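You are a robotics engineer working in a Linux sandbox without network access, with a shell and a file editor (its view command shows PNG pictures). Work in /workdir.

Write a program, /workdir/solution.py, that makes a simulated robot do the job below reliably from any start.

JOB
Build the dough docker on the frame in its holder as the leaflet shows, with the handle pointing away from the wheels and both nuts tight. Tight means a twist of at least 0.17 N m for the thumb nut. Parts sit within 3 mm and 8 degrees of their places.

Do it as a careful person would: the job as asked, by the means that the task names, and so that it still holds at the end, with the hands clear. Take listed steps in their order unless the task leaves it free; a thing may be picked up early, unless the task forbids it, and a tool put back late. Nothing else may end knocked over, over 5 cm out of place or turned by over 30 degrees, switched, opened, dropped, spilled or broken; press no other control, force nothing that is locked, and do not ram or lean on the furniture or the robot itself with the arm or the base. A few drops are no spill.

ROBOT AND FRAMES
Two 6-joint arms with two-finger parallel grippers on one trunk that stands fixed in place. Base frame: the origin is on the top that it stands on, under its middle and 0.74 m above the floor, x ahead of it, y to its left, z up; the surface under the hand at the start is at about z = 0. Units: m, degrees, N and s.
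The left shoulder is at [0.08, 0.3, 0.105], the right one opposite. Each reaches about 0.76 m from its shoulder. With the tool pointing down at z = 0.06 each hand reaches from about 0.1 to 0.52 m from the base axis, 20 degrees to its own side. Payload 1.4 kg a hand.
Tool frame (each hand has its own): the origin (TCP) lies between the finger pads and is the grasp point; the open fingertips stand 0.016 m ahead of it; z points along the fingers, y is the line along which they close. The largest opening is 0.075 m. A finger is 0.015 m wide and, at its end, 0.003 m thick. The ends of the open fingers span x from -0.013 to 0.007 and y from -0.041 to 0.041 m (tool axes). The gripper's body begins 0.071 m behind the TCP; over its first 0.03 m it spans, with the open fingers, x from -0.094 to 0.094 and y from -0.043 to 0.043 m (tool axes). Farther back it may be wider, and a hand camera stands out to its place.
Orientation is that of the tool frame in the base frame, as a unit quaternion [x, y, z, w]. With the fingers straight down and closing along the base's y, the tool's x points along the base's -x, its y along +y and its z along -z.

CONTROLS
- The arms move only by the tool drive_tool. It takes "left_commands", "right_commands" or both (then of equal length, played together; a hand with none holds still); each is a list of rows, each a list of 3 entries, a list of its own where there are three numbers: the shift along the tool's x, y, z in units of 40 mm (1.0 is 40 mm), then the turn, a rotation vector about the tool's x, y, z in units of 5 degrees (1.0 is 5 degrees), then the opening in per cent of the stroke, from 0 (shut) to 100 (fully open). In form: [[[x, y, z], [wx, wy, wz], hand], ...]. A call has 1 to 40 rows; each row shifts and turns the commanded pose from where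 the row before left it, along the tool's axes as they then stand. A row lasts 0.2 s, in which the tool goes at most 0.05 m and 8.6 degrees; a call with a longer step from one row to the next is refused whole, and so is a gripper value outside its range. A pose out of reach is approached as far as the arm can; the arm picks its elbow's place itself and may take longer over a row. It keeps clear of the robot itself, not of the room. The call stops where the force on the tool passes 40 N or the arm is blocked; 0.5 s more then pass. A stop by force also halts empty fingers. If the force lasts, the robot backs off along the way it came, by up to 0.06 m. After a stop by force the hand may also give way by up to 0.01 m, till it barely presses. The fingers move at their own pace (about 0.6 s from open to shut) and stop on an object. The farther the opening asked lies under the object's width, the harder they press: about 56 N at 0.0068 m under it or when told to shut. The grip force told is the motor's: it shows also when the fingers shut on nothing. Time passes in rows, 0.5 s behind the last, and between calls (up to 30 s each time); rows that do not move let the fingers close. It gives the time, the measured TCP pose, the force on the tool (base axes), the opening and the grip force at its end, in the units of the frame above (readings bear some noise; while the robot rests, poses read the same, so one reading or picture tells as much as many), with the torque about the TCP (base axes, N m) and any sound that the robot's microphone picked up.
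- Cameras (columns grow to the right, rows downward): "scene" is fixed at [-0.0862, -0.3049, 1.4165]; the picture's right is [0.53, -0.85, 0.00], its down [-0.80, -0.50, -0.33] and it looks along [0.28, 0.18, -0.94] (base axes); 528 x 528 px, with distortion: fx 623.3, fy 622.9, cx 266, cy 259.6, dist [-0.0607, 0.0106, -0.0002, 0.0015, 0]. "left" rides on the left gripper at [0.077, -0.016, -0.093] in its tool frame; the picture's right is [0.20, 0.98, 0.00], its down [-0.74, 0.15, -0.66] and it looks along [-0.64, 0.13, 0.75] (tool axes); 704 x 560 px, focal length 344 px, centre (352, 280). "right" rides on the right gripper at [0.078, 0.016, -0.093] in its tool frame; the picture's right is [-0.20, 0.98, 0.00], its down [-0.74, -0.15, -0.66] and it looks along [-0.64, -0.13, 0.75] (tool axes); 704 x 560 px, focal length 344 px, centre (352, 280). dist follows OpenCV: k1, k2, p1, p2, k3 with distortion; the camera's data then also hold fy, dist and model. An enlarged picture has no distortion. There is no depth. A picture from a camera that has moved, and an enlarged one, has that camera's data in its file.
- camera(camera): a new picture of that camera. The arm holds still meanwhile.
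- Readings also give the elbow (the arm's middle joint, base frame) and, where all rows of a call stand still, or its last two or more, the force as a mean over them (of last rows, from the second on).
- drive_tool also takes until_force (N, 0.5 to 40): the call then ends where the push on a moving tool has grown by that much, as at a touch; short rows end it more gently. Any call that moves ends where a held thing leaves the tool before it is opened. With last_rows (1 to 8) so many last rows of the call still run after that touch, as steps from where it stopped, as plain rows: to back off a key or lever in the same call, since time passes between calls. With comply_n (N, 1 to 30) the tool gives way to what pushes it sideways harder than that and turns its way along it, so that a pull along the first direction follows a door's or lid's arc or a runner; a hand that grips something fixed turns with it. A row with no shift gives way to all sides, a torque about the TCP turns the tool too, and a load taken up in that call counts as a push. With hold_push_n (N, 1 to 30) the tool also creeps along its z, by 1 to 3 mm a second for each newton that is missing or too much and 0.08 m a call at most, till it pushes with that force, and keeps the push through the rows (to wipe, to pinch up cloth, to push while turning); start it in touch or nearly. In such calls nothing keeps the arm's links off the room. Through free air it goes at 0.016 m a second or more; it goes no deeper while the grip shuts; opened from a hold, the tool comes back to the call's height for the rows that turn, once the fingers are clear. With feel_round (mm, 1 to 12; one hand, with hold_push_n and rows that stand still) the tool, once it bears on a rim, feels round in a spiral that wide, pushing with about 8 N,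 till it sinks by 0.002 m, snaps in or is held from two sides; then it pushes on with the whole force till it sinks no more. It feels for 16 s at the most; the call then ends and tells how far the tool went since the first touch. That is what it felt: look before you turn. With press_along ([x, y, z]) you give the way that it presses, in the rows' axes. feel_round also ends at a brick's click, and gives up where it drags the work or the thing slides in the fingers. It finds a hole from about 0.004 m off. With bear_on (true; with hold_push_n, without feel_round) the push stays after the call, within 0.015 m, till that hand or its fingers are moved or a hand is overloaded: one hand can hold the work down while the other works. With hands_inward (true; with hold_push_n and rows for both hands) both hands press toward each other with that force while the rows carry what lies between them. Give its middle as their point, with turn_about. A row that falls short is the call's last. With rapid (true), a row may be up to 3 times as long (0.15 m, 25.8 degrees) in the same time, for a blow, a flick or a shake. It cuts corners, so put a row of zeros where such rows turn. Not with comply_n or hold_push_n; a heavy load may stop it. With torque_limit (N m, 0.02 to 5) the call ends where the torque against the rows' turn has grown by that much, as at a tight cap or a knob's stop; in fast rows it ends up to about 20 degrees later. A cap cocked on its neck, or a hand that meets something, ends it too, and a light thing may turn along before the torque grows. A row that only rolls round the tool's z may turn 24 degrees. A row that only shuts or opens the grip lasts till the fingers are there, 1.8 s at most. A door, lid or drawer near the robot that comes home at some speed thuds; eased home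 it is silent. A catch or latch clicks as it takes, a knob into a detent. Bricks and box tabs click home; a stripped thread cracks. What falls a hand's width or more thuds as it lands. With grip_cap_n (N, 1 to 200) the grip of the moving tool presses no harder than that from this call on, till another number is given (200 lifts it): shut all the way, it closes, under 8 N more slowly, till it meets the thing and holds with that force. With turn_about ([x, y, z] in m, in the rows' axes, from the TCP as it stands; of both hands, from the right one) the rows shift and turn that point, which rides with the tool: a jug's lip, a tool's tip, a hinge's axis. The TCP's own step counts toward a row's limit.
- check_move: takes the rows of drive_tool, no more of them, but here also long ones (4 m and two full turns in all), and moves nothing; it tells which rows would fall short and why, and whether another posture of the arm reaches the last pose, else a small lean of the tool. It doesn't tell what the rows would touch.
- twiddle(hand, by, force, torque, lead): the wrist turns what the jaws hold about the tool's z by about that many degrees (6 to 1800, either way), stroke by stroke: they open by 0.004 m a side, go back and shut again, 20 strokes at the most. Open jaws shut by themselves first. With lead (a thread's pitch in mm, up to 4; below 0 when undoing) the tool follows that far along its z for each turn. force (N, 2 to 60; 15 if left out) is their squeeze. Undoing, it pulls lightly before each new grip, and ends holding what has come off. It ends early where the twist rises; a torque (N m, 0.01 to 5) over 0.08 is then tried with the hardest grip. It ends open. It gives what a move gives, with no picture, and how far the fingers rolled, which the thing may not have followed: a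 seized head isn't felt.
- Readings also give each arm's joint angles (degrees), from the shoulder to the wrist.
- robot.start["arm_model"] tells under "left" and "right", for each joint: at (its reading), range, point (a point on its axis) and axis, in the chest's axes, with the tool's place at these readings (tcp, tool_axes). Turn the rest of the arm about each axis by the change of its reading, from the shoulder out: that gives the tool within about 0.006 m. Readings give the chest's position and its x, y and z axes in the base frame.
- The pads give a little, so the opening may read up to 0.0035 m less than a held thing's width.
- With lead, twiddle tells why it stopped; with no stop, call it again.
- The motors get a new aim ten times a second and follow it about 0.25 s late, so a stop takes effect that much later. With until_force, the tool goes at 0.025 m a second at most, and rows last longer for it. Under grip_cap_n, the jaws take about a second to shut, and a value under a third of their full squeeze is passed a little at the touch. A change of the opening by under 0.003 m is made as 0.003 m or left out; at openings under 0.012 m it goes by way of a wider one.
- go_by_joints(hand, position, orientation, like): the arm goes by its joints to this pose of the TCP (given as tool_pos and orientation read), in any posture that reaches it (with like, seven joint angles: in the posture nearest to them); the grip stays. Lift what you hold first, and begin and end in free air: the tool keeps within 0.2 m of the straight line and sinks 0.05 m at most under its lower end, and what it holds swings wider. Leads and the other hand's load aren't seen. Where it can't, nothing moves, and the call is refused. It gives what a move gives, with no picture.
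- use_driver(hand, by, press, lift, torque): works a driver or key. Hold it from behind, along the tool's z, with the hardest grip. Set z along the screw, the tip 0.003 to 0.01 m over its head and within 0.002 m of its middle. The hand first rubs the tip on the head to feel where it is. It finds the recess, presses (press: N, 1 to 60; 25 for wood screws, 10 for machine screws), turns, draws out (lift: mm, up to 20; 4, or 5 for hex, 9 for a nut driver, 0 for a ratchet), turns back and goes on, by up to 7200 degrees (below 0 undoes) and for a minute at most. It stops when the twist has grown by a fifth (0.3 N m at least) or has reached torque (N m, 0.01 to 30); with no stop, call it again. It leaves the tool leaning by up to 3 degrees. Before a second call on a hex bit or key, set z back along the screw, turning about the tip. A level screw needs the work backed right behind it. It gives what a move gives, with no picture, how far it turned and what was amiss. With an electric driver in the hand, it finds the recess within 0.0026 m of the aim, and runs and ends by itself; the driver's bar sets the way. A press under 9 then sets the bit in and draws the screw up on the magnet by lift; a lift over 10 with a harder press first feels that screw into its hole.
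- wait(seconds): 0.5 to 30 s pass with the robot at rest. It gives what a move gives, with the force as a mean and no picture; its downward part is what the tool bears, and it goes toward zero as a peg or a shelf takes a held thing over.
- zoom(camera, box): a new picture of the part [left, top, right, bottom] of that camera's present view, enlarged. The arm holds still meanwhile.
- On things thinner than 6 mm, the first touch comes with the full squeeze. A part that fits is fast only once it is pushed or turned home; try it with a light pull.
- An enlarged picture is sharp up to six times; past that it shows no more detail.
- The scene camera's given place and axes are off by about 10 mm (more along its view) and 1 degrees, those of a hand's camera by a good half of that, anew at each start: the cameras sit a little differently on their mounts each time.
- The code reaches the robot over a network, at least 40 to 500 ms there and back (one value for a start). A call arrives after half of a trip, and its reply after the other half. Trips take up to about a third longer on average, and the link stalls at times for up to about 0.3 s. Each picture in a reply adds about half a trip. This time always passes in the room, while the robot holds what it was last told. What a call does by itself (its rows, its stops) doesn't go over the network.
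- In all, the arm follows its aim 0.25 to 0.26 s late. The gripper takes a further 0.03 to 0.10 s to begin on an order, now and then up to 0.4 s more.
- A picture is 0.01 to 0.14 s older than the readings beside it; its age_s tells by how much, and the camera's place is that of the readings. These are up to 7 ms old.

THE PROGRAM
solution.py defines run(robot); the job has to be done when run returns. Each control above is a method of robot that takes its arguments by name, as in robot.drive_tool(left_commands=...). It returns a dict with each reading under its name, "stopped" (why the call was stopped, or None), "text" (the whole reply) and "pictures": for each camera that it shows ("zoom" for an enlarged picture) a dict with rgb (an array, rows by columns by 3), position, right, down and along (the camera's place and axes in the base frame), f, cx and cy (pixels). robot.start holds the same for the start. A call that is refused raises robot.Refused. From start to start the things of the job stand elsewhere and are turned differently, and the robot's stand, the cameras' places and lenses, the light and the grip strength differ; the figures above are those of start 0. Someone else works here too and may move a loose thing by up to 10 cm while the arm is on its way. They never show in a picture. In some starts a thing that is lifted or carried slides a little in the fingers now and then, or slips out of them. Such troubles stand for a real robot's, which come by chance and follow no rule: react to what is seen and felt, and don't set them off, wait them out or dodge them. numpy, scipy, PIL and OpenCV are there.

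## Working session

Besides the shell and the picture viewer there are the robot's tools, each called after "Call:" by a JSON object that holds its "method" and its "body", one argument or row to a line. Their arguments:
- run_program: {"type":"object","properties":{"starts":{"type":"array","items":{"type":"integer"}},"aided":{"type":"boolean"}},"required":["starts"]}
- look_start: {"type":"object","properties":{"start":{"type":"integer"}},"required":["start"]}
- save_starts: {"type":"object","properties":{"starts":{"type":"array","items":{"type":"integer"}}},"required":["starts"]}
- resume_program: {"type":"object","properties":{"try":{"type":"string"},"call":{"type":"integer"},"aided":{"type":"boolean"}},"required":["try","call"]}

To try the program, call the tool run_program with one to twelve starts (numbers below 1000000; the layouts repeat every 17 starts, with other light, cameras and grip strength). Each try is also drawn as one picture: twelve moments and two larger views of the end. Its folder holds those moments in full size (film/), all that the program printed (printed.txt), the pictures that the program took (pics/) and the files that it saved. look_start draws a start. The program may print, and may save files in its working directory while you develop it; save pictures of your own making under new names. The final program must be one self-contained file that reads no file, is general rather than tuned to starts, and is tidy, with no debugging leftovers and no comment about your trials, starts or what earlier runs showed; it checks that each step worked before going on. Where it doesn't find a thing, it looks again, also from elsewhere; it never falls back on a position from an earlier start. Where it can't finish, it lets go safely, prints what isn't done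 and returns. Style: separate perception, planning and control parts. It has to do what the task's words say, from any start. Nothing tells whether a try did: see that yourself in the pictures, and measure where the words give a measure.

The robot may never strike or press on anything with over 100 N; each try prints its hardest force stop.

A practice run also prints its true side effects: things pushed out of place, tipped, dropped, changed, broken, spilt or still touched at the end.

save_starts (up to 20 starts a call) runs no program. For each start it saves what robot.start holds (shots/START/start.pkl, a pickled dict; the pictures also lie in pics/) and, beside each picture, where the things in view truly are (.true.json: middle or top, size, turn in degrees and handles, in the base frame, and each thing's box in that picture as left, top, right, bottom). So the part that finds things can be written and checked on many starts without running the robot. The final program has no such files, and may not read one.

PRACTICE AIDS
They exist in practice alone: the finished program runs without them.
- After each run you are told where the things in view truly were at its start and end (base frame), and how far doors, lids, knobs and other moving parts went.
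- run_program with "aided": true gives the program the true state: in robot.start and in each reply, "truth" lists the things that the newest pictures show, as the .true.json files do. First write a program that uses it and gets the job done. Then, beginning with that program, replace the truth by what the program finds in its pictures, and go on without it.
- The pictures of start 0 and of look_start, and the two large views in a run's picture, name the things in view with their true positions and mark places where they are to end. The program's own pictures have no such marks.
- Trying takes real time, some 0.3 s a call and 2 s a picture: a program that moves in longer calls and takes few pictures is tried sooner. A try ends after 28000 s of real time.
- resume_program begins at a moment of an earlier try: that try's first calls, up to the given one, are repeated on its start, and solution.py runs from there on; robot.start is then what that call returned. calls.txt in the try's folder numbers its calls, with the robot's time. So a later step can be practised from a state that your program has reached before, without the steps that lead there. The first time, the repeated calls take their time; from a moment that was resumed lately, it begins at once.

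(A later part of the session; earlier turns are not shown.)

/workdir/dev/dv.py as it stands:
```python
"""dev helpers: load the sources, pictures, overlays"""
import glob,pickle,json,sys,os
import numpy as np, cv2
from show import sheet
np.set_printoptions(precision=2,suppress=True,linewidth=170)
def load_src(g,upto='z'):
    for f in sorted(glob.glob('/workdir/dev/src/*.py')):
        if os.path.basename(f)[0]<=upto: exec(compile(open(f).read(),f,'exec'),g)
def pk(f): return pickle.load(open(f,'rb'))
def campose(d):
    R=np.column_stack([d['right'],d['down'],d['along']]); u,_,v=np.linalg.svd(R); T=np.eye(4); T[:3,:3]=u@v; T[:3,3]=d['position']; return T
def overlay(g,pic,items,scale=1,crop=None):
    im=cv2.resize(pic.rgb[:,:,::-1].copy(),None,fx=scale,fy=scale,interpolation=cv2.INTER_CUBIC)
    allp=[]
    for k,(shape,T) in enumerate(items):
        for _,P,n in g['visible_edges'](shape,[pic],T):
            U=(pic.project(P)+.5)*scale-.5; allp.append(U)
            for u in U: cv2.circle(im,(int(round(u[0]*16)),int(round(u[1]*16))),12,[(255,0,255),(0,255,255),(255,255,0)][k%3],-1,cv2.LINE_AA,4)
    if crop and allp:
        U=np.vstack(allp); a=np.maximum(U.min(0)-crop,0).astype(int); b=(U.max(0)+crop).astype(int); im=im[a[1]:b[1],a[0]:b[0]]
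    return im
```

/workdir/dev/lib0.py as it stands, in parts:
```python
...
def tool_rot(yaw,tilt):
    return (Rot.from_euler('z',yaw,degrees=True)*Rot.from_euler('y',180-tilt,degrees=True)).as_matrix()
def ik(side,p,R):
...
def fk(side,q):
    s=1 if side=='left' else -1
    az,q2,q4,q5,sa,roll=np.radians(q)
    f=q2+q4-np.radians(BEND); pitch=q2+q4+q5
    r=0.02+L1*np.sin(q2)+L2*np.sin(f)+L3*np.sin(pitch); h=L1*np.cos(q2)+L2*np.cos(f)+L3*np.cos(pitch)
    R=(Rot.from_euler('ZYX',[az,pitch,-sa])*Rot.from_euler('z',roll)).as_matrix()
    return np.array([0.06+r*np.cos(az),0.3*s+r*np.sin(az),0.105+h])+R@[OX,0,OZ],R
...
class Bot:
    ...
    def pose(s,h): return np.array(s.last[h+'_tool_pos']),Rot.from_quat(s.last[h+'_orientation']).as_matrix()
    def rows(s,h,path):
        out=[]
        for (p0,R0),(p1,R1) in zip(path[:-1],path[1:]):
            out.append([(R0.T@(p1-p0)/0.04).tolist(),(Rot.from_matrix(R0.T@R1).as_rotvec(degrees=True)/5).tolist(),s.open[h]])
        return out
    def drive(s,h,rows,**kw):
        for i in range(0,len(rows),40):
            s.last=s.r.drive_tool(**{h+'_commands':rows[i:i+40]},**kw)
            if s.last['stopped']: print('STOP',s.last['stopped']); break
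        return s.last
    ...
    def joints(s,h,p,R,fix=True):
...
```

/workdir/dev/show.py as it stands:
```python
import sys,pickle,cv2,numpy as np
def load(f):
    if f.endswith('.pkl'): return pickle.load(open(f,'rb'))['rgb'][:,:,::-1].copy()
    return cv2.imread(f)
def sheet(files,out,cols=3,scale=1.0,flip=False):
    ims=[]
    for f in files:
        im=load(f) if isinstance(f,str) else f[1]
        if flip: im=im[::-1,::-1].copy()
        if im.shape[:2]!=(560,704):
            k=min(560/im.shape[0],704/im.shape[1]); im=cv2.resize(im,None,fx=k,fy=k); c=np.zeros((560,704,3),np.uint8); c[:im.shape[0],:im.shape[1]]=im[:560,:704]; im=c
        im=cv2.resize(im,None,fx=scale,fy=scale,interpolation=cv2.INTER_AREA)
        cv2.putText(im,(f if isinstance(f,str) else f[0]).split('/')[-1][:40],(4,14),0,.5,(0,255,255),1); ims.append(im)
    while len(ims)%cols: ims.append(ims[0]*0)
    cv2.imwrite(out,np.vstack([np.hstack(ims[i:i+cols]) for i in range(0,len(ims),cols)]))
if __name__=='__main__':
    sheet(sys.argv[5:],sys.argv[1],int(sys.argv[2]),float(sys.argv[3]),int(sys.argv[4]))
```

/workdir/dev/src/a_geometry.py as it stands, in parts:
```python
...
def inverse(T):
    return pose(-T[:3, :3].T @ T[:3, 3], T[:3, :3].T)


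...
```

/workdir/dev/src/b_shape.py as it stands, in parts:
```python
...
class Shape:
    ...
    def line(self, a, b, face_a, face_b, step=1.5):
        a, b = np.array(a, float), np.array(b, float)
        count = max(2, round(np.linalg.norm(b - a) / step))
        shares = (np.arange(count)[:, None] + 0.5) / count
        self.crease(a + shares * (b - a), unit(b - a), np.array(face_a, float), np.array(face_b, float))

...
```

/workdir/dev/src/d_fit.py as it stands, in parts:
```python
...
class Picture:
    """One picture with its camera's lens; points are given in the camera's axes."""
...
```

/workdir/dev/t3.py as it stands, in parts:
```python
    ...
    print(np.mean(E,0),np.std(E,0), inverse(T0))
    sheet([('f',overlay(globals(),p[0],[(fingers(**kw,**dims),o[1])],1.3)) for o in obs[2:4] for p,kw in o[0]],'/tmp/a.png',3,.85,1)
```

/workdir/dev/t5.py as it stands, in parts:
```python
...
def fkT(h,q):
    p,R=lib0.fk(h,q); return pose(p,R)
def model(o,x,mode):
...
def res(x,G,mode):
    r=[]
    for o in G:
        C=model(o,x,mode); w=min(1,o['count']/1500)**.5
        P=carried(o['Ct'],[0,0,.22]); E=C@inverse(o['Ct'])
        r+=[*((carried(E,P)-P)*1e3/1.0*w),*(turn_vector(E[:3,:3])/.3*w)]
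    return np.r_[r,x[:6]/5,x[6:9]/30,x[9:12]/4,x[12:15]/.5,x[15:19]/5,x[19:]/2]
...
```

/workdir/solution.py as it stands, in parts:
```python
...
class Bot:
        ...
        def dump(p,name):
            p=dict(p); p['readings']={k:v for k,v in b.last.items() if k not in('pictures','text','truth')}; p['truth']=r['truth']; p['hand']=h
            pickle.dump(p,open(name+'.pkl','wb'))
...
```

```bash
cd /workdir/dev; cat > t6.py <<'EOF'
from t5 import *
for o in O: o['q6']=lib0.ik(o['h'],o['tool'][:3,3],o['tool'][:3,:3])
X=[];M={'left':[],'right':[]}
for o in O: M[o['h']].append(inverse(o['tool'])@o['C'])
for h in M:
    m=np.array(M[h]); print(h,np.round(m.mean(0),5).tolist(),'\n',m.std(0).max())
for r in sorted({o['run'] for o in O}):
    st=pk('/workdir/shots/%s/start.pkl'%r.split('start')[1])
    for h in ('left','right'):
        G=[o for o in O if o['run']==r and o['h']==h and o['sup']>.5]
        def rs(y): 
            x=np.r_[y,1.3,1,2,0,np.zeros(6)]; return res(x,G,1)
        s=least_squares(rs,np.zeros(15),loss='soft_l1'); x=s.x
        q0=lib0.ik(h,np.array(st[h+'_tool_pos']),Rotation.from_quat(st[h+'_orientation']).as_matrix())
        o=dict(h=h,q6=q0,C=fkT(h,q0)); E=model(o,np.r_[x,1.3,1,2,0],1)
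        X.append(np.r_[x,(E[:3,3]-o['C'][:3,3])*1e3]); print(r[-7:],h[0],st[h+'_tool_pos'],X[-1].round(1))
X=np.array(X); print(X.mean(0).round(1)); print(X.std(0).round(1))
EOF
python3 t6.py
```

```text
left [[0.20284, -0.73824, -0.64331, 0.07745], [0.97921, 0.15286, 0.13333, -0.01644], [-9e-05, -0.65698, 0.7539, -0.09313], [0.0, 0.0, 0.0, 1.0]] 
 0.0016301571508928918
right [[-0.20257, -0.73839, -0.64323, 0.07723], [0.97926, -0.1528, -0.133, 0.01568], [-8e-05, -0.65683, 0.75403, -0.09378], [0.0, 0.0, 0.0, 1.0]] 
 0.0016578607474752986
_start0 l [0.3958, 0.297, 0.1092] [-0.9 -1.  -0.1 -2.   2.6 -1.3 -6.5 -1.6 -0.  -4.3  2.  -4.5 -0.7  0.2  0.3  5.4  1.   4.3]
_start0 r [0.3978, -0.2958, 0.1285] [ -0.5  -1.2  -0.4   6.8   1.    0.8  26.5  -2.5 -11.2  -2.    1.6  -7.9  -0.6   0.2   0.2   1.4  -0.5   6.5]
start11 l [0.3963, 0.2964, 0.1208] [ -0.3  -0.3  -0.5  -3.7   0.3  -1.9 -17.8   2.8   1.8  -7.1   1.8   1.3  -0.3   0.2   0.4   5.6   2.1  -3.3]
start11 r [0.3962, -0.297, 0.1218] [-0.3 -0.5 -0.9 -0.   1.3 -1.2 -4.8 -0.8 -3.6  0.9 -1.9  0.1 -0.2 -0.4 -0.5 -3.2 -1.3 -2.8]
start13 l [0.3052, 0.2969, 0.1191] [-0.1 -0.1 -0.2  2.7  1.9 -5.  11.1  1.2  0.7  3.1 -3.4  1.9  0.   0.  -0.1 -3.4 -1.  -0.6]
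start13 r [0.3955, -0.2972, 0.1222] [-1.  -0.3 -1.2 -0.8  3.3 -0.9 -8.5 -1.1 -3.   1.4  0.2 -0.4 -0.6 -0.3 -0.3 -2.8  1.9 -1.9]
start14 l [0.3968, 0.2964, 0.1139] [ 0.1 -0.8 -0.2  1.3 -0.4 -0.4  7.3  1.2 -1.6 -6.8  5.7  3.1 -0.   0.1  0.3  7.9  6.  -3.8]
start14 r [0.3985, -0.2969, 0.1211] [ 0.1 -1.6  2.4  1.7 -0.  -1.5 18.2  1.   4.1 -1.2 -0.9  4.   0.7  0.1  0.1  1.3 -0.4 -2.8]
start15 l [0.3965, 0.2964, 0.1165] [-1.1 -0.9 -0.6  1.2  3.2 -1.5  5.4  0.2 -3.9 -2.9 -2.2  6.3  0.6 -0.2 -0.1  4.   0.2 -6.9]
start15 r [0.3966, -0.2962, 0.1218] [ 0.  -1.  -0.2 -0.3  0.2  2.  -1.  -0.4 -1.6  6.6 -6.7  1.4  0.3  0.2  0.  -7.  -4.6 -1.5]
start16 l [0.3963, 0.2966, 0.117] [-0.1 -0.8 -1.7  1.4  0.1  1.7 -0.1  0.1 -6.7 -1.3 -0.9 -8.6  0.6  0.   0.1  0.8  0.4  8.8]
start16 r [0.3968, -0.2966, 0.1219] [ 0.  -1.1  0.3  0.4 -0.1  1.8  1.9 -0.7  0.2  0.2  2.4  5.2  0.3 -0.6 -0.4 -2.8  3.2 -4.8]
_start2 l [0.3922, 0.2966, 0.118] [ -0.1  -0.3   0.5  -3.8  -0.7   0.1 -14.1   4.6   6.7   0.6   1.1  -1.2  -0.2   0.2   0.1  -1.7   3.1   0. ]
_start2 r [0.3975, -0.297, 0.1223] [  0.5  -0.8  -0.4   1.6  -2.    2.7   4.9  -0.8  -4.2   8.3  -2.7   4.8  -0.2  -0.   -0.2 -10.1  -4.4  -6.3]
_start5 l [0.3961, 0.2965, 0.1205] [-0.3 -0.8  0.3 -2.5  0.5  1.3 -7.2 -0.1  3.3 -1.6  3.9  3.4  0.3 -0.2 -0.1  2.8  4.6 -3.7]
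_start5 r [0.397, -0.2968, 0.1253] [  0.5  -1.   -0.    1.5  -0.7  -0.2   8.2  -0.2  -2.9   4.6   1.2  11.8  -0.4   0.   -0.1  -4.5   1.7 -12.2]
_start7 l [0.3966, 0.2969, 0.1254] [-0.5 -0.7 -0.8  0.9  1.9 -1.8  2.1 -2.5 -3.6 -0.2 -2.   2.1 -0.2 -0.  -0.   0.5 -3.1 -2.9]
_start7 r [0.3957, -0.2974, 0.1267] [  0.4  -0.8  -1.   -2.7  -1.1   4.2 -12.9  -1.2  -3.7  -1.5  -1.8 -14.3   0.6  -0.2  -0.1   1.8  -0.3  11.9]
_start9 l [0.3964, 0.2967, 0.1165] [  0.7  -0.3  -2.3   1.4  -1.3   3.9  -5.2  -4.2  -9.2  -2.    1.1 -13.4  -0.2   0.2   0.3  -0.6   0.9  10.4]
_start9 r [0.3987, -0.2965, 0.1218] [-0.1 -1.2  0.4  2.9  0.9  4.  14.2 -5.3 -4.2  1.  -0.   5.6  0.   0.2  0.2 -2.2  0.1 -6.6]
[-0.1 -0.8 -0.3  0.4  0.6  0.4  1.1 -0.5 -2.1 -0.2 -0.1  0.  -0.  -0.   0.  -0.3  0.5 -0.9]
[ 0.5  0.4  0.9  2.5  1.4  2.3 11.   2.2  4.2  3.8  2.7  6.5  0.4  0.2  0.2  4.3  2.6  6.1]
```

```bash
cd /workdir/dev; cat > exp3.py <<'EOF'
def run(robot):
    sys.stdout=open('log.txt','w',buffering=1)
    b=Bot(robot); out=[]
    rng=np.random.default_rng(1)
    for h,s in (('left',1),('right',-1)):
        b.joints(h,[.36,.08*s,.2],tool_rot(-30*s,40),fix=False)
        q0=ik(h,*b.pose(h)); cur=[np.zeros(6)]
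        def play(offs,tag):
            path=[fk(h,q0+o) for o in [cur[0]]+list(offs)]; cur[0]=offs[-1]
            r=b.drive(h,b.rows(h,path)); out.append(dict(h=h,tag=tag,cmd=cur[0].copy(),q=ik(h,*b.pose(h))-q0,F=r[h+'_wrist_force'],T=r[h+'_wrist_torque'],t=r['clock'],q0=q0))
        u=np.array([.15,.15,.15,.3,.3,.3])
        for k in list(range(1,9))+list(range(7,-9,-1))+list(range(-7,1)): play([u*k],'step')
        for i in range(6):
            o=rng.normal(size=6)*u*2
            play([o+u*a for a in (7,-6,5,-4,3,-2,1,0)],'dither1')
        for i in range(6):
            o=rng.normal(size=6)*u*2
            play([o+u*a for a in (7,7,-5,-5,3.5,3.5,-2,-2,1,1,0)],'dither2')
        for i in range(6):
            o=rng.normal(size=6)*u*2
            play([o+u*a for a in (-8,-8,-8,-4,-2,0)],'oneway')
        play([cur[0]]*10,'rest')
        b.joints(h,[.3,.35*s,.2],tool_rot(0,30),fix=False)
    pickle.dump(out,open('fric.pkl','wb'))
EOF
cat lib0.py exp3.py > ../solution.py
```

```text
(no output)
```

Call:
{"method": "run_program", "body": {
  "starts": [0,2,7,9],
  "aided": true
}}

```text
start 0: the program crashed; ended at 28 s after 34 calls; force stops 0; side effects: none; picture: runs/008_start0/film.png
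truly, at the start (base frame, m): docker wheel middle [0.524, -0.135, 0.007], turned 58.0 degrees; spacer ring middle [0.41, 0.391, 0.005], turned -180.0 degrees; docker wheel middle [0.266, 0.417, 0.007], turned 150.0 degrees; spacer ring middle [0.305, 0.243, 0.005], turned 13.0 degrees; docker wheel middle [0.233, 0.193, 0.007], turned 3.0 degrees; spacer ring middle [0.366, 0.233, 0.005], turned -22.0 degrees; docker wheel middle [0.312, 0.147, 0.007], turned -101.0 degrees; spacer ring middle [0.312, 0.311, 0.005], turned 64.0 degrees; docker wheel middle [0.445, 0.131, 0.007], turned -150.0 degrees; long sleeve middle [0.366, -0.412, 0.021], turned -48.0 degrees; long sleeve middle [0.593, -0.406, 0.021], turned -81.0 degrees; docker handle middle [0.405, -0.136, 0.013], turned 98.0 degrees; top link middle [0.345, -0.22, 0.016], turned -90.0 degrees; thumb nut middle [0.501, -0.296, 0.009], turned 165.0 degrees; thumb nut middle [0.287, -0.088, 0.009], turned 102.0 degrees; docker frame middle [0.45, -0.01, 0.081], turned -90.0 degrees
truly, at the end (base frame, m): docker wheel middle [0.524, -0.135, 0.007], turned 58.0 degrees; spacer ring middle [0.41, 0.391, 0.005], turned -180.0 degrees; spacer ring middle [0.305, 0.243, 0.005], turned 13.0 degrees; docker wheel middle [0.233, 0.193, 0.007], turned 3.0 degrees; spacer ring middle [0.366, 0.233, 0.005], turned -22.0 degrees; docker wheel middle [0.312, 0.147, 0.007], turned -101.0 degrees; spacer ring middle [0.312, 0.311, 0.005], turned 64.0 degrees; docker wheel middle [0.445, 0.131, 0.007], turned -150.0 degrees; long sleeve middle [0.366, -0.412, 0.021], turned -48.0 degrees; long sleeve middle [0.593, -0.406, 0.021], turned -81.0 degrees; docker handle middle [0.405, -0.136, 0.013], turned 98.0 degrees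; top link middle [0.345, -0.22, 0.016], turned -90.0 degrees; thumb nut middle [0.501, -0.296, 0.009], turned 165.0 degrees; thumb nut middle [0.287, -0.088, 0.009], turned 102.0 degrees; docker frame middle [0.45, -0.01, 0.081], turned -90.0 degrees; leaflet middle [0.688, -0.044, 0.133], turned -90.0 degrees
Traceback (most recent call last):
  File "solution.py", line 93, in run
    play([o+u*a for a in (7,-6,5,-4,3,-2,1,0)],'dither1')
    ~~~~^^^^^^^^^^^^^^^^^^^^^^^^^^^^^^^^^^^^^^^^^^^^^^^^^
  File "solution.py", line 88, in play
    r=b.drive(h,b.rows(h,path)); out.append(dict(h=h,tag=tag,cmd=cur[0].copy(),q=ik(h,*b.pose(h))-q0,F=r[h+'_wrist_force'],T=r[h+'_wrist_torque'],t=r['clock'],q0=q0))
  File "solution.py", line 47, in drive
    s.last=s.r.drive_tool(**{h+'_commands':rows[i:i+40]},**kw)
           ~~~~~~~~~~~~~~^^^^^^^^^^^^^^^^^^^^^^^^^^^^^^^^^^^^^
Refused: row 2 steps farther than a row can; nothing moved

start 2: the program crashed; ended at 32 s after 34 calls; force stops 0; side effects: none; picture: runs/008_start2/film.png
truly, at the start (base frame, m): docker wheel middle [0.209, 0.034, 0.007], turned -1.0 degrees; spacer ring middle [0.138, 0.292, 0.005], turned -110.0 degrees; docker wheel middle [0.48, 0.365, 0.007], turned -99.0 degrees; spacer ring middle [0.398, 0.061, 0.005], turned 18.0 degrees; docker wheel middle [0.348, 0.356, 0.007], turned 142.0 degrees; spacer ring middle [0.211, 0.278, 0.005], turned 140.0 degrees; docker wheel middle [0.338, 0.129, 0.007], turned -152.0 degrees; spacer ring middle [0.292, -0.027, 0.005], turned 66.0 degrees; docker wheel middle [0.128, 0.101, 0.007], turned -113.0 degrees; long sleeve middle [0.454, 0.063, 0.021], turned -34.0 degrees; docker handle middle [0.191, -0.117, 0.013], turned -165.0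 degrees; top link middle [0.297, -0.265, 0.016], turned -88.0 degrees; thumb nut middle [0.423, -0.342, 0.009], turned 23.0 degrees; thumb nut middle [0.427, -0.183, 0.009], turned 138.0 degrees; docker frame middle [0.4, -0.06, 0.081], turned -90.0 degrees; leaflet middle [0.637, -0.056, 0.133], turned -89.0 degrees
truly, at the end (base frame, m): docker wheel middle [0.209, 0.034, 0.007], turned -1.0 degrees; spacer ring middle [0.138, 0.292, 0.005], turned -110.0 degrees; docker wheel middle [0.48, 0.365, 0.007], turned -99.0 degrees; spacer ring middle [0.398, 0.061, 0.005], turned 18.0 degrees; docker wheel middle [0.348, 0.356, 0.007], turned 142.0 degrees; spacer ring middle [0.211, 0.278, 0.005], turned 140.0 degrees; docker wheel middle [0.338, 0.129, 0.007], turned -152.0 degrees; docker wheel middle [0.128, 0.101, 0.007], turned -113.0 degrees; long sleeve middle [0.454, 0.063, 0.021], turned -34.0 degrees; long sleeve middle [0.458, -0.013, 0.021], turned -161.0 degrees; docker handle middle [0.191, -0.117, 0.013], turned -165.0 degrees; top link middle [0.297, -0.265, 0.016], turned -88.0 degrees; thumb nut middle [0.423, -0.342, 0.009], turned 23.0 degrees; thumb nut middle [0.427, -0.183, 0.009], turned 138.0 degrees; docker frame middle [0.4, -0.06, 0.081], turned -90.0 degrees; leaflet middle [0.637, -0.056, 0.133], turned -89.0 degrees
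Traceback (most recent call last):
  File "solution.py", line 93, in run
    play([o+u*a for a in (7,-6,5,-4,3,-2,1,0)],'dither1')
    ~~~~^^^^^^^^^^^^^^^^^^^^^^^^^^^^^^^^^^^^^^^^^^^^^^^^^
  File "solution.py", line 88, in play
    r=b.drive(h,b.rows(h,path)); out.append(dict(h=h,tag=tag,cmd=cur[0].copy(),q=ik(h,*b.pose(h))-q0,F=r[h+'_wrist_force'],T=r[h+'_wrist_torque'],t=r['clock'],q0=q0))
  File "solution.py", line 47, in drive
    s.last=s.r.drive_tool(**{h+'_commands':rows[i:i+40]},**kw)
           ~~~~~~~~~~~~~~^^^^^^^^^^^^^^^^^^^^^^^^^^^^^^^^^^^^^
Refused: row 2 steps farther than a row can; nothing moved

start 7: the program crashed; ended at 30 s after 34 calls; force stops 0; side effects: none; picture: runs/008_start7/film.png
truly, at the start (base frame, m): docker wheel middle [0.326, -0.026, 0.007], turned -68.0 degrees; spacer ring middle [0.455, 0.113, 0.005], turned -121.0 degrees; docker wheel middle [0.303, 0.062, 0.007], turned 95.0 degrees; spacer ring middle [0.402, -0.166, 0.005], turned 108.0 degrees; docker wheel middle [0.696, 0.224, 0.007], turned 121.0 degrees; spacer ring middle [0.365, 0.243, 0.005], turned -80.0 degrees; docker wheel middle [0.478, 0.248, 0.007], turned -1.0 degrees; spacer ring middle [0.177, 0.115, 0.005], turned 168.0 degrees; docker wheel middle [0.443, 0.425, 0.007], turned 18.0 degrees; long sleeve middle [0.532, -0.004, 0.021], turned 61.0 degrees; long sleeve middle [0.362, -0.546, 0.021], turned 24.0 degrees; docker handle middle [0.2, -0.032, 0.013], turned 27.0 degrees; top link middle [0.345, -0.27, 0.016], turned -90.0 degrees; thumb nut middle [0.529, -0.282, 0.009], turned -69.0 degrees; thumb nut middle [0.266, -0.255, 0.009], turned 20.0 degrees; docker frame middle [0.45, -0.06, 0.081], turned -90.0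 degrees
truly, at the end (base frame, m): docker wheel middle [0.326, -0.026, 0.007], turned -68.0 degrees; spacer ring middle [0.455, 0.113, 0.005], turned -121.0 degrees; docker wheel middle [0.303, 0.062, 0.007], turned 95.0 degrees; spacer ring middle [0.402, -0.166, 0.005], turned 108.0 degrees; docker wheel middle [0.696, 0.224, 0.007], turned 121.0 degrees; spacer ring middle [0.365, 0.243, 0.005], turned -80.0 degrees; docker wheel middle [0.478, 0.248, 0.007], turned -1.0 degrees; spacer ring middle [0.177, 0.115, 0.005], turned 168.0 degrees; docker wheel middle [0.443, 0.425, 0.007], turned 18.0 degrees; long sleeve middle [0.532, -0.004, 0.021], turned 61.0 degrees; long sleeve middle [0.362, -0.546, 0.021], turned 24.0 degrees; docker handle middle [0.2, -0.032, 0.013], turned 27.0 degrees; top link middle [0.345, -0.27, 0.016], turned -90.0 degrees; thumb nut middle [0.529, -0.282, 0.009], turned -69.0 degrees; thumb nut middle [0.266, -0.255, 0.009], turned 20.0 degrees; docker frame middle [0.45, -0.06, 0.081], turned -90.0 degrees
Traceback (most recent call last):
  File "solution.py", line 93, in run
    play([o+u*a for a in (7,-6,5,-4,3,-2,1,0)],'dither1')
    ~~~~^^^^^^^^^^^^^^^^^^^^^^^^^^^^^^^^^^^^^^^^^^^^^^^^^
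  File "solution.py", line 88, in play
    r=b.drive(h,b.rows(h,path)); out.append(dict(h=h,tag=tag,cmd=cur[0].copy(),q=ik(h,*b.pose(h))-q0,F=r[h+'_wrist_force'],T=r[h+'_wrist_torque'],t=r['clock'],q0=q0))
  File "solution.py", line 47, in drive
    s.last=s.r.drive_tool(**{h+'_commands':rows[i:i+40]},**kw)
           ~~~~~~~~~~~~~~^^^^^^^^^^^^^^^^^^^^^^^^^^^^^^^^^^^^^
Refused: row 2 steps farther than a row can; nothing moved

start 9: the program crashed; ended at 32 s after 34 calls; force stops 0; side effects: none; picture: runs/008_start9/film.png
truly, at the start (base frame, m): docker wheel middle [0.516, 0.452, 0.007], turned 69.0 degrees; spacer ring middle [0.272, 0.106, 0.005], turned -57.0 degrees; docker wheel middle [0.32, 0.04, 0.007], turned -10.0 degrees; spacer ring middle [0.384, 0.265, 0.005], turned -133.0 degrees; docker wheel middle [0.309, 0.321, 0.007], turned 159.0 degrees; spacer ring middle [0.55, 0.252, 0.005], turned -92.0 degrees; spacer ring middle [0.488, 0.219, 0.005], turned 13.0 degrees; docker wheel middle [0.513, 0.322, 0.007], turned 68.0 degrees; long sleeve middle [0.525, -0.504, 0.021], turned 127.0 degrees; long sleeve middle [0.351, -0.375, 0.021], turned 78.0 degrees; docker handle middle [0.44, -0.184, 0.013], turned -130.0 degrees; top link middle [0.346, -0.221, 0.016], turned -88.0 degrees; thumb nut middle [0.269, -0.159, 0.009], turned 123.0 degrees; thumb nut middle [0.496, -0.328, 0.009], turned 58.0 degrees; docker frame middle [0.45, -0.01, 0.081], turned -90.0 degrees; leaflet middle [0.651, -0.109, 0.133], turned -87.0 degrees
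truly, at the end (base frame, m): docker wheel middle [0.516, 0.452, 0.007], turned 69.0 degrees; spacer ring middle [0.384, 0.265, 0.005], turned -133.0 degrees; docker wheel middle [0.309, 0.321, 0.007], turned 159.0 degrees; spacer ring middle [0.55, 0.252, 0.005], turned -92.0 degrees; docker wheel middle [0.578, 0.169, 0.007], turned -159.0 degrees; spacer ring middle [0.488, 0.219, 0.005], turned 13.0 degrees; docker wheel middle [0.513, 0.322, 0.007], turned 68.0 degrees; long sleeve middle [0.525, -0.504, 0.021], turned 127.0 degrees; long sleeve middle [0.351, -0.375, 0.021], turned 78.0 degrees; docker handle middle [0.44, -0.184, 0.013], turned -130.0 degrees; top link middle [0.346, -0.221, 0.016], turned -88.0 degrees; thumb nut middle [0.269, -0.159, 0.009], turned 123.0 degrees; thumb nut middle [0.496, -0.328, 0.009], turned 58.0 degrees; docker frame middle [0.45, -0.01, 0.081], turned -90.0 degrees; leaflet middle [0.651, -0.109, 0.133], turned -87.0 degrees
Traceback (most recent call last):
  File "solution.py", line 93, in run
    play([o+u*a for a in (7,-6,5,-4,3,-2,1,0)],'dither1')
    ~~~~^^^^^^^^^^^^^^^^^^^^^^^^^^^^^^^^^^^^^^^^^^^^^^^^^
  File "solution.py", line 88, in play
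    r=b.drive(h,b.rows(h,path)); out.append(dict(h=h,tag=tag,cmd=cur[0].copy(),q=ik(h,*b.pose(h))-q0,F=r[h+'_wrist_force'],T=r[h+'_wrist_torque'],t=r['clock'],q0=q0))
  File "solution.py", line 47, in drive
    s.last=s.r.drive_tool(**{h+'_commands':rows[i:i+40]},**kw)
           ~~~~~~~~~~~~~~^^^^^^^^^^^^^^^^^^^^^^^^^^^^^^^^^^^^^
Refused: row 2 steps farther than a row can; nothing moved
```

```bash
cd /workdir/dev; sed -i 's/(7,-6,5,-4,3,-2,1,0)/(2.5,5,-4.5,4,-3.5,3,-2.5,2,-1.5,1,0)/; s/(7,7,-5,-5,3.5,3.5,-2,-2,1,1,0)/(3,5,0,-4,-4,3,3,-2,-2,1,1,0)/; s/(-8,-8,-8,-4,-2,0)/(-3,-6,-6,-4,-2,0)/' exp3.py; sed -i 's/^    pickle.dump(out/        pickle.dump(out/' exp3.py; cat lib0.py exp3.py > ../solution.py; cat > t7.py <<'EOF'
from dv import *
import matplotlib; matplotlib.use('Agg'); import matplotlib.pyplot as plt
R=sorted(glob.glob('/workdir/runs/009_*'))
fig,ax=plt.subplots(2*len(R),6,figsize=(18,5.5*len(R)))
for i,r in enumerate(R):
    O=pk(r+'/fric.pkl')
    for k,h in enumerate(('left','right')):
        for tag,m in (('step','.-'),('dither1','x'),('dither2','+'),('oneway','o')):
            G=[o for o in O if o['h']==h and o['tag']==tag]; c=np.array([o['cmd'] for o in G]); q=np.array([o['q'] for o in G])
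            for j in range(6): ax[2*i+k,j].plot(c[:,j],q[:,j]-c[:,j],m); ax[2*i+k,j].grid(True)
plt.tight_layout(); plt.savefig('/tmp/a.png',dpi=90)
EOF
python3 -c "import matplotlib; print(matplotlib.__version__)"
```

```text
Traceback (most recent call last):
  File "<string>", line 1, in <module>
    import matplotlib; print(matplotlib.__version__)
    ^^^^^^^^^^^^^^^^^
ModuleNotFoundError: No module named 'matplotlib'
```

Call:
{"method": "run_program", "body": {
  "starts": [0,9],
  "aided": true
}}

```text
start 0: the program ran to its end; ended at 158 s after 106 calls; force stops 0; side effects: none; picture: runs/009_start0/film.png
truly, at the start (base frame, m): docker wheel middle [0.524, -0.135, 0.007], turned 58.0 degrees; spacer ring middle [0.41, 0.391, 0.005], turned -180.0 degrees; docker wheel middle [0.266, 0.417, 0.007], turned 150.0 degrees; spacer ring middle [0.305, 0.243, 0.005], turned 13.0 degrees; docker wheel middle [0.233, 0.193, 0.007], turned 3.0 degrees; spacer ring middle [0.366, 0.233, 0.005], turned -22.0 degrees; docker wheel middle [0.312, 0.147, 0.007], turned -101.0 degrees; spacer ring middle [0.312, 0.311, 0.005], turned 64.0 degrees; docker wheel middle [0.445, 0.131, 0.007], turned -150.0 degrees; long sleeve middle [0.366, -0.412, 0.021], turned -48.0 degrees; long sleeve middle [0.593, -0.406, 0.021], turned -81.0 degrees; docker handle middle [0.405, -0.136, 0.013], turned 98.0 degrees; top link middle [0.345, -0.22, 0.016], turned -90.0 degrees; thumb nut middle [0.501, -0.296, 0.009], turned 165.0 degrees; thumb nut middle [0.287, -0.088, 0.009], turned 102.0 degrees; docker frame middle [0.45, -0.01, 0.081], turned -90.0 degrees
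truly, at the end (base frame, m): docker wheel middle [0.524, -0.135, 0.007], turned 58.0 degrees; spacer ring middle [0.41, 0.391, 0.005], turned -180.0 degrees; docker wheel middle [0.266, 0.417, 0.007], turned 150.0 degrees; spacer ring middle [0.305, 0.243, 0.005], turned 13.0 degrees; docker wheel middle [0.233, 0.193, 0.007], turned 3.0 degrees; spacer ring middle [0.366, 0.233, 0.005], turned -22.0 degrees; docker wheel middle [0.312, 0.147, 0.007], turned -101.0 degrees; spacer ring middle [0.312, 0.311, 0.005], turned 64.0 degrees; docker wheel middle [0.445, 0.131, 0.007], turned -150.0 degrees; long sleeve middle [0.366, -0.412, 0.021], turned -48.0 degrees; long sleeve middle [0.593, -0.406, 0.021], turned -81.0 degrees; docker handle middle [0.405, -0.136, 0.013], turned 98.0 degrees; top link middle [0.345, -0.22, 0.016], turned -90.0 degrees; thumb nut middle [0.501, -0.296, 0.009], turned 165.0 degrees; thumb nut middle [0.287, -0.088, 0.009], turned 102.0 degrees; docker frame middle [0.45, -0.01, 0.081], turned -90.0 degrees

start 9: the program ran to its end; ended at 171 s after 106 calls; force stops 0; side effects: none; picture: runs/009_start9/film.png
truly, at the start (base frame, m): docker wheel middle [0.516, 0.452, 0.007], turned 69.0 degrees; spacer ring middle [0.272, 0.106, 0.005], turned -57.0 degrees; docker wheel middle [0.32, 0.04, 0.007], turned -10.0 degrees; spacer ring middle [0.384, 0.265, 0.005], turned -133.0 degrees; docker wheel middle [0.309, 0.321, 0.007], turned 159.0 degrees; spacer ring middle [0.55, 0.252, 0.005], turned -92.0 degrees; spacer ring middle [0.488, 0.219, 0.005], turned 13.0 degrees; docker wheel middle [0.513, 0.322, 0.007], turned 68.0 degrees; long sleeve middle [0.525, -0.504, 0.021], turned 127.0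 degrees; long sleeve middle [0.351, -0.375, 0.021], turned 78.0 degrees; docker handle middle [0.44, -0.184, 0.013], turned -130.0 degrees; top link middle [0.346, -0.221, 0.016], turned -88.0 degrees; thumb nut middle [0.269, -0.159, 0.009], turned 123.0 degrees; thumb nut middle [0.496, -0.328, 0.009], turned 58.0 degrees; docker frame middle [0.45, -0.01, 0.081], turned -90.0 degrees; leaflet middle [0.651, -0.109, 0.133], turned -87.0 degrees
truly, at the end (base frame, m): docker wheel middle [0.516, 0.452, 0.007], turned 69.0 degrees; spacer ring middle [0.272, 0.106, 0.005], turned -57.0 degrees; docker wheel middle [0.32, 0.04, 0.007], turned -10.0 degrees; spacer ring middle [0.384, 0.265, 0.005], turned -133.0 degrees; docker wheel middle [0.309, 0.321, 0.007], turned 159.0 degrees; spacer ring middle [0.55, 0.252, 0.005], turned -92.0 degrees; spacer ring middle [0.488, 0.219, 0.005], turned 13.0 degrees; docker wheel middle [0.513, 0.322, 0.007], turned 68.0 degrees; long sleeve middle [0.525, -0.504, 0.021], turned 127.0 degrees; long sleeve middle [0.351, -0.375, 0.021], turned 78.0 degrees; docker handle middle [0.44, -0.184, 0.013], turned -130.0 degrees; top link middle [0.346, -0.221, 0.016], turned -88.0 degrees; thumb nut middle [0.496, -0.328, 0.009], turned 58.0 degrees; docker frame middle [0.45, -0.01, 0.081], turned -90.0 degrees; leaflet middle [0.651, -0.109, 0.133], turned -87.0 degrees
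```

```bash
cd /workdir/dev; cat > t7.py <<'EOF'
from dv import *
R=sorted(glob.glob('/workdir/runs/009_*'))
im=np.full((4*260,6*300,3),255,np.uint8)
for i,r in enumerate(R):
    O=pk(r+'/fric.pkl')
    for k,h in enumerate(('left','right')):
        for j in range(6):
            ox,oy=j*300+150,(2*i+k)*260+130; sx=130/(1.3 if j<3 else 2.6); sy=100
            for g in np.arange(-1.2,1.21,.2): cv2.line(im,(ox-140,int(oy-g*sy)),(ox+140,int(oy-g*sy)),(150,150,150) if abs(g)<.01 else (225,225,225))
            for tag,col in (('step',(0,0,0)),('dither1',(0,0,255)),('dither2',(0,160,0)),('oneway',(255,0,0))):
                G=[o for o in O if o['h']==h and o['tag']==tag]; P=[(int(ox+o['cmd'][j]*sx),int(oy-(o['q'][j]-o['cmd'][j])*sy)) for o in G]
                for p in P: cv2.circle(im,p,2 if tag=='step' else 4,col,-1)
                if tag=='step': cv2.polylines(im,[np.array(P)],False,col)
        print(r,h,[(t,np.std([o['q']-o['cmd'] for o in O if o['h']==h and o['tag']==t],0)) for t in ('dither1','dither2','oneway')])
cv2.imwrite('/tmp/a.png',im)
EOF
python3 t7.py
```

```text
/workdir/runs/009_start0 left [('dither1', array([0.11, 0.09, 0.19, 0.1 , 0.27, 0.16])), ('dither2', array([0.18, 0.13, 0.22, 0.17, 0.2 , 0.13])), ('oneway', array([0.09, 0.14, 0.22, 0.23, 0.12, 0.18]))]
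/workdir/runs/009_start0 right [('dither1', array([0.15, 0.11, 0.18, 0.09, 0.14, 0.09])), ('dither2', array([0.17, 0.19, 0.23, 0.16, 0.13, 0.05])), ('oneway', array([0.2 , 0.17, 0.21, 0.26, 0.08, 0.09]))]
/workdir/runs/009_start9 left [('dither1', array([0.13, 0.1 , 0.24, 0.17, 0.14, 0.1 ])), ('dither2', array([0.12, 0.04, 0.17, 0.09, 0.18, 0.14])), ('oneway', array([0.1 , 0.17, 0.17, 0.14, 0.17, 0.09]))]
/workdir/runs/009_start9 right [('dither1', array([0.12, 0.11, 0.06, 0.06, 0.12, 0.04])), ('dither2', array([0.08, 0.14, 0.19, 0.18, 0.09, 0.09])), ('oneway', array([0.14, 0.1 , 0.08, 0.13, 0.16, 0.09]))]
```

View /tmp/a.png

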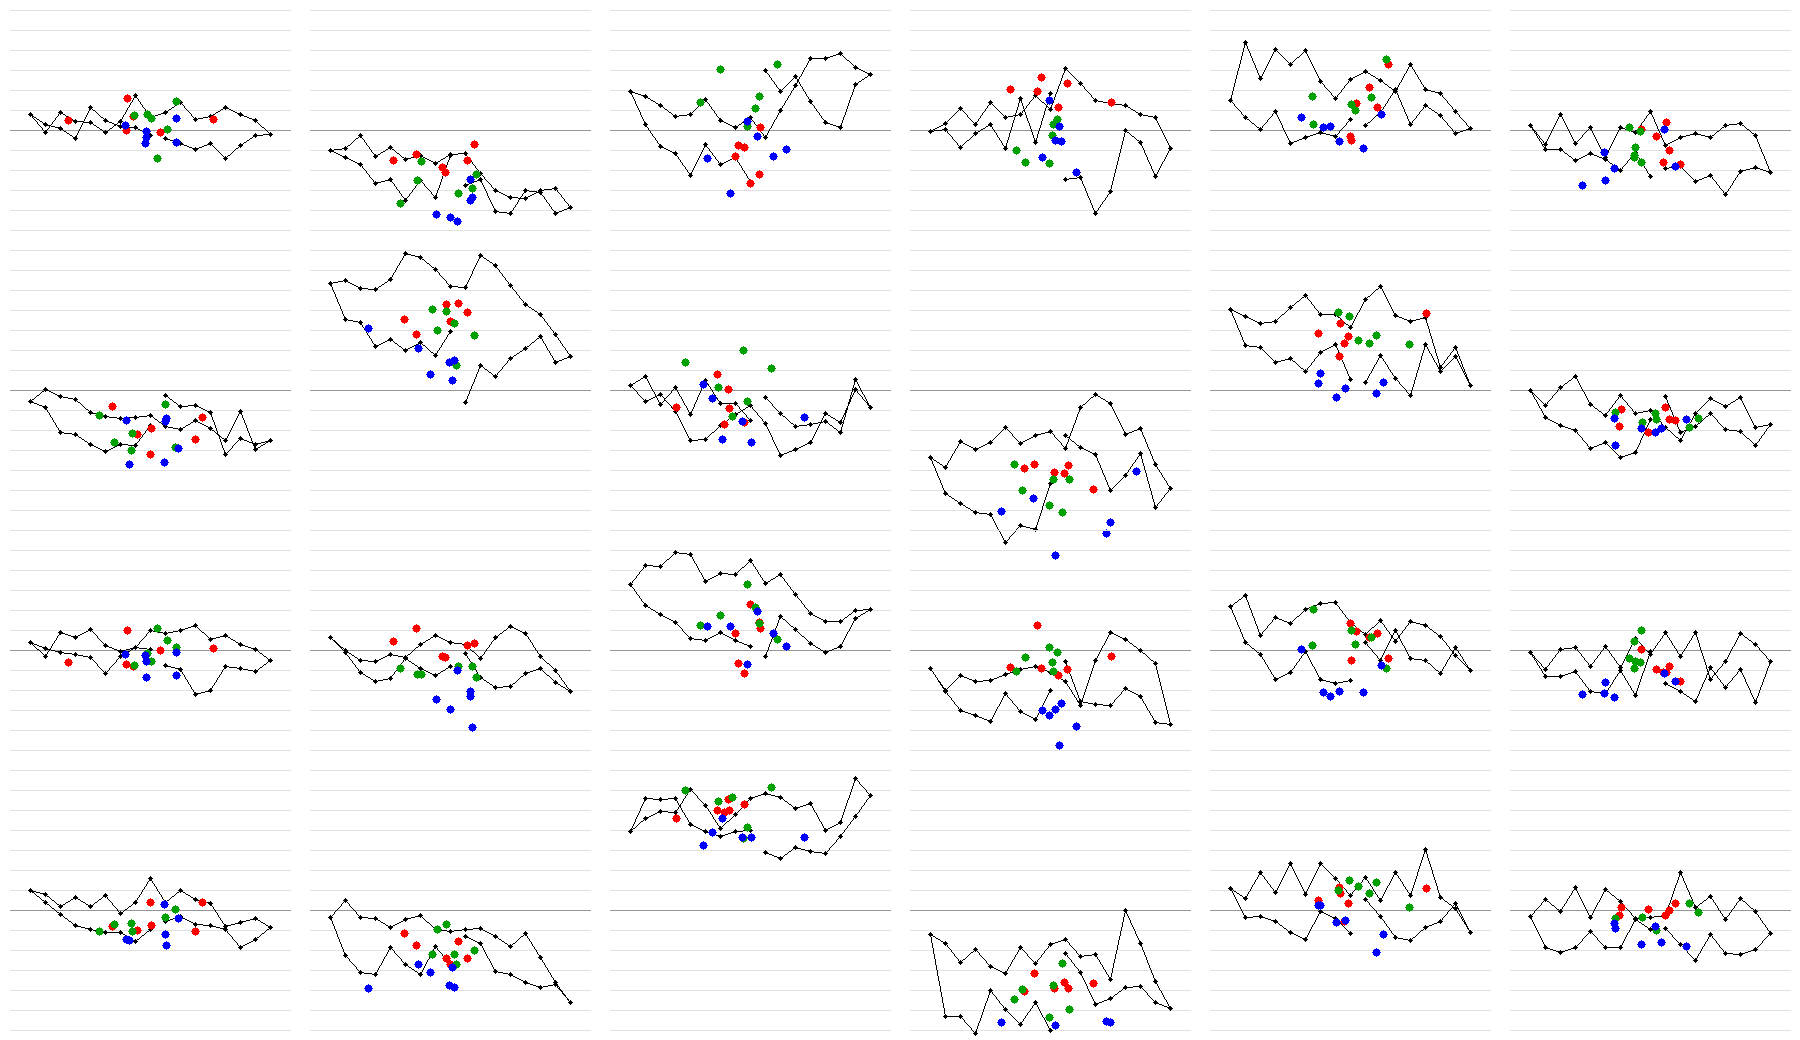

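```bash
cd /workdir
ls runs/004_start0/pics runs/005_start0 | head -70; cat runs/004_start0/solution.py | tail -30
```

```text
runs/004_start0/pics:
000_left.json
000_left.png
000_right.json
000_right.png
000_scene.json
000_scene.png

runs/005_start0:
calls.txt
film
film.png
handle_z.pkl
l_open.pkl
l_shut.pkl
l_shut_z.pkl
link.pkl
link_z.pkl
nut.pkl
nut_z.pkl
pics
post_l.pkl
post_l_z.pkl
post_l_z2.pkl
post_r.pkl
post_r_z.pkl
printed.txt
ring.pkl
ring_z.pkl
side.pkl
side_z.pkl
side_z6.pkl
side_z6shut.pkl
sleeve.pkl
sleeve_z.pkl
solution.py
wheel.pkl
wheel_z.pkl
    def zoom(s,c,pic,P,k,name):
        d=np.array(P)-pic['position']; z=d@pic['along']
        u,v=pic['cx']+pic['f']*(d@pic['right'])/z,pic['cy']+pic['f']*(d@pic['down'])/z
        H,W=pic['rgb'].shape[:2]; w,hh=W/k/2,H/k/2
        u=np.clip(u,w,W-w); v=np.clip(v,hh,H-hh)
        r=s.r.zoom(camera=c,box=[int(u-w),int(v-hh),int(u+w),int(v+hh)]); return s.save(name,r['pictures']['zoom'],r)
def run(robot):
    b=Bot(robot)
    b.joints('right',[0.33,-0.25,0.2],tool_rot(20,30))
    b.joints('right',[0.33,-0.02,0.17],tool_rot(90,45))
    p=b.cam('right','side'); b.zoom('right',p,[0.40,0.3,0.18],3,'side_z'); b.zoom('right',p,[0.40,0.3,0.11],6,'side_z6')
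    b.cam('left','l_open'); b.grip('left',0); pl=b.cam('left','l_shut'); b.zoom('left',pl,b.pose('left')[0],4,'l_shut_z')
    b.zoom('right',p,[0.40,0.3,0.11],6,'side_z6shut')
    b.grip('left',100)
    b.joints('right',[0.36,-0.12,0.2],tool_rot(45,35))
    b.joints('left',[0.38,0.2,0.2],tool_rot(-20,35))
    b.joints('left',[0.45,0.018,0.185],tool_rot(-36,35))
    p=b.cam('left','post_l'); b.zoom('left',p,[0.45,0.018,0.14],3,'post_l_z'); b.zoom('left',p,[0.45,-0.038,0.14],4,'post_l_z2')
    p=b.cam('right','post_r'); b.zoom('right',p,[0.45,0.018,0.16],3,'post_r_z')
    b.joints('left',[0.33,0.2,0.2],tool_rot(-20,25))
    b.joints('left',[0.33,0.14,0.07],tool_rot(-30,10))
    p=b.cam('left','wheel'); b.zoom('left',p,[0.312,0.147,0.007],3,'wheel_z')
    b.joints('left',[0.37,0.233,0.06],tool_rot(-10,10))
    p=b.cam('left','ring'); b.zoom('left',p,[0.366,0.233,0.005],4,'ring_z')
    b.joints('right',[0.36,-0.22,0.08],tool_rot(10,10))
    p=b.cam('right','link'); b.zoom('right',p,[0.345,-0.22,0.016],2,'link_z'); b.zoom('right',p,[0.41,-0.19,0.016],3,'handle_z')
    b.joints('right',[0.37,-0.412,0.09],tool_rot(-20,10))
    p=b.cam('right','sleeve'); b.zoom('right',p,[0.366,-0.412,0.03],3,'sleeve_z')
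    b.joints('right',[0.50,-0.296,0.06],tool_rot(0,30))
    p=b.cam('right','nut'); b.zoom('right',p,[0.501,-0.296,0.01],3,'nut_z')
```

```bash
cd /workdir/dev; cat > t8.py <<'EOF'
from dv import *
load_src(globals())
import lib0
ims=[]
for f,h in [('005_start0/side_z','left'),('005_start0/post_r','left'),('005_start0/side','left')]:
    d=pk(f'../runs/{f}.pkl'); pic=Picture.of(d); C=campose(d); r=d['readings']
    T=pose(r[h+'_tool_pos'],Rotation.from_quat(r[h+'_orientation']).as_matrix())
    im=cv2.convertScaleAbs(((pic.rgb[::-1,::-1,::-1]/255.)**.6*255).astype(np.uint8))
    ims.append((f,im))
d=pk('../shots/13/start.pkl')['pictures']['scene']['rgb']; ims.append(('scene',((d[:,:,::-1]/255.)**.7*255).astype(np.uint8)))
sheet(ims,'/tmp/a.png',2,1.2,0)
EOF
python3 t8.py
```

```text
(no output)
```

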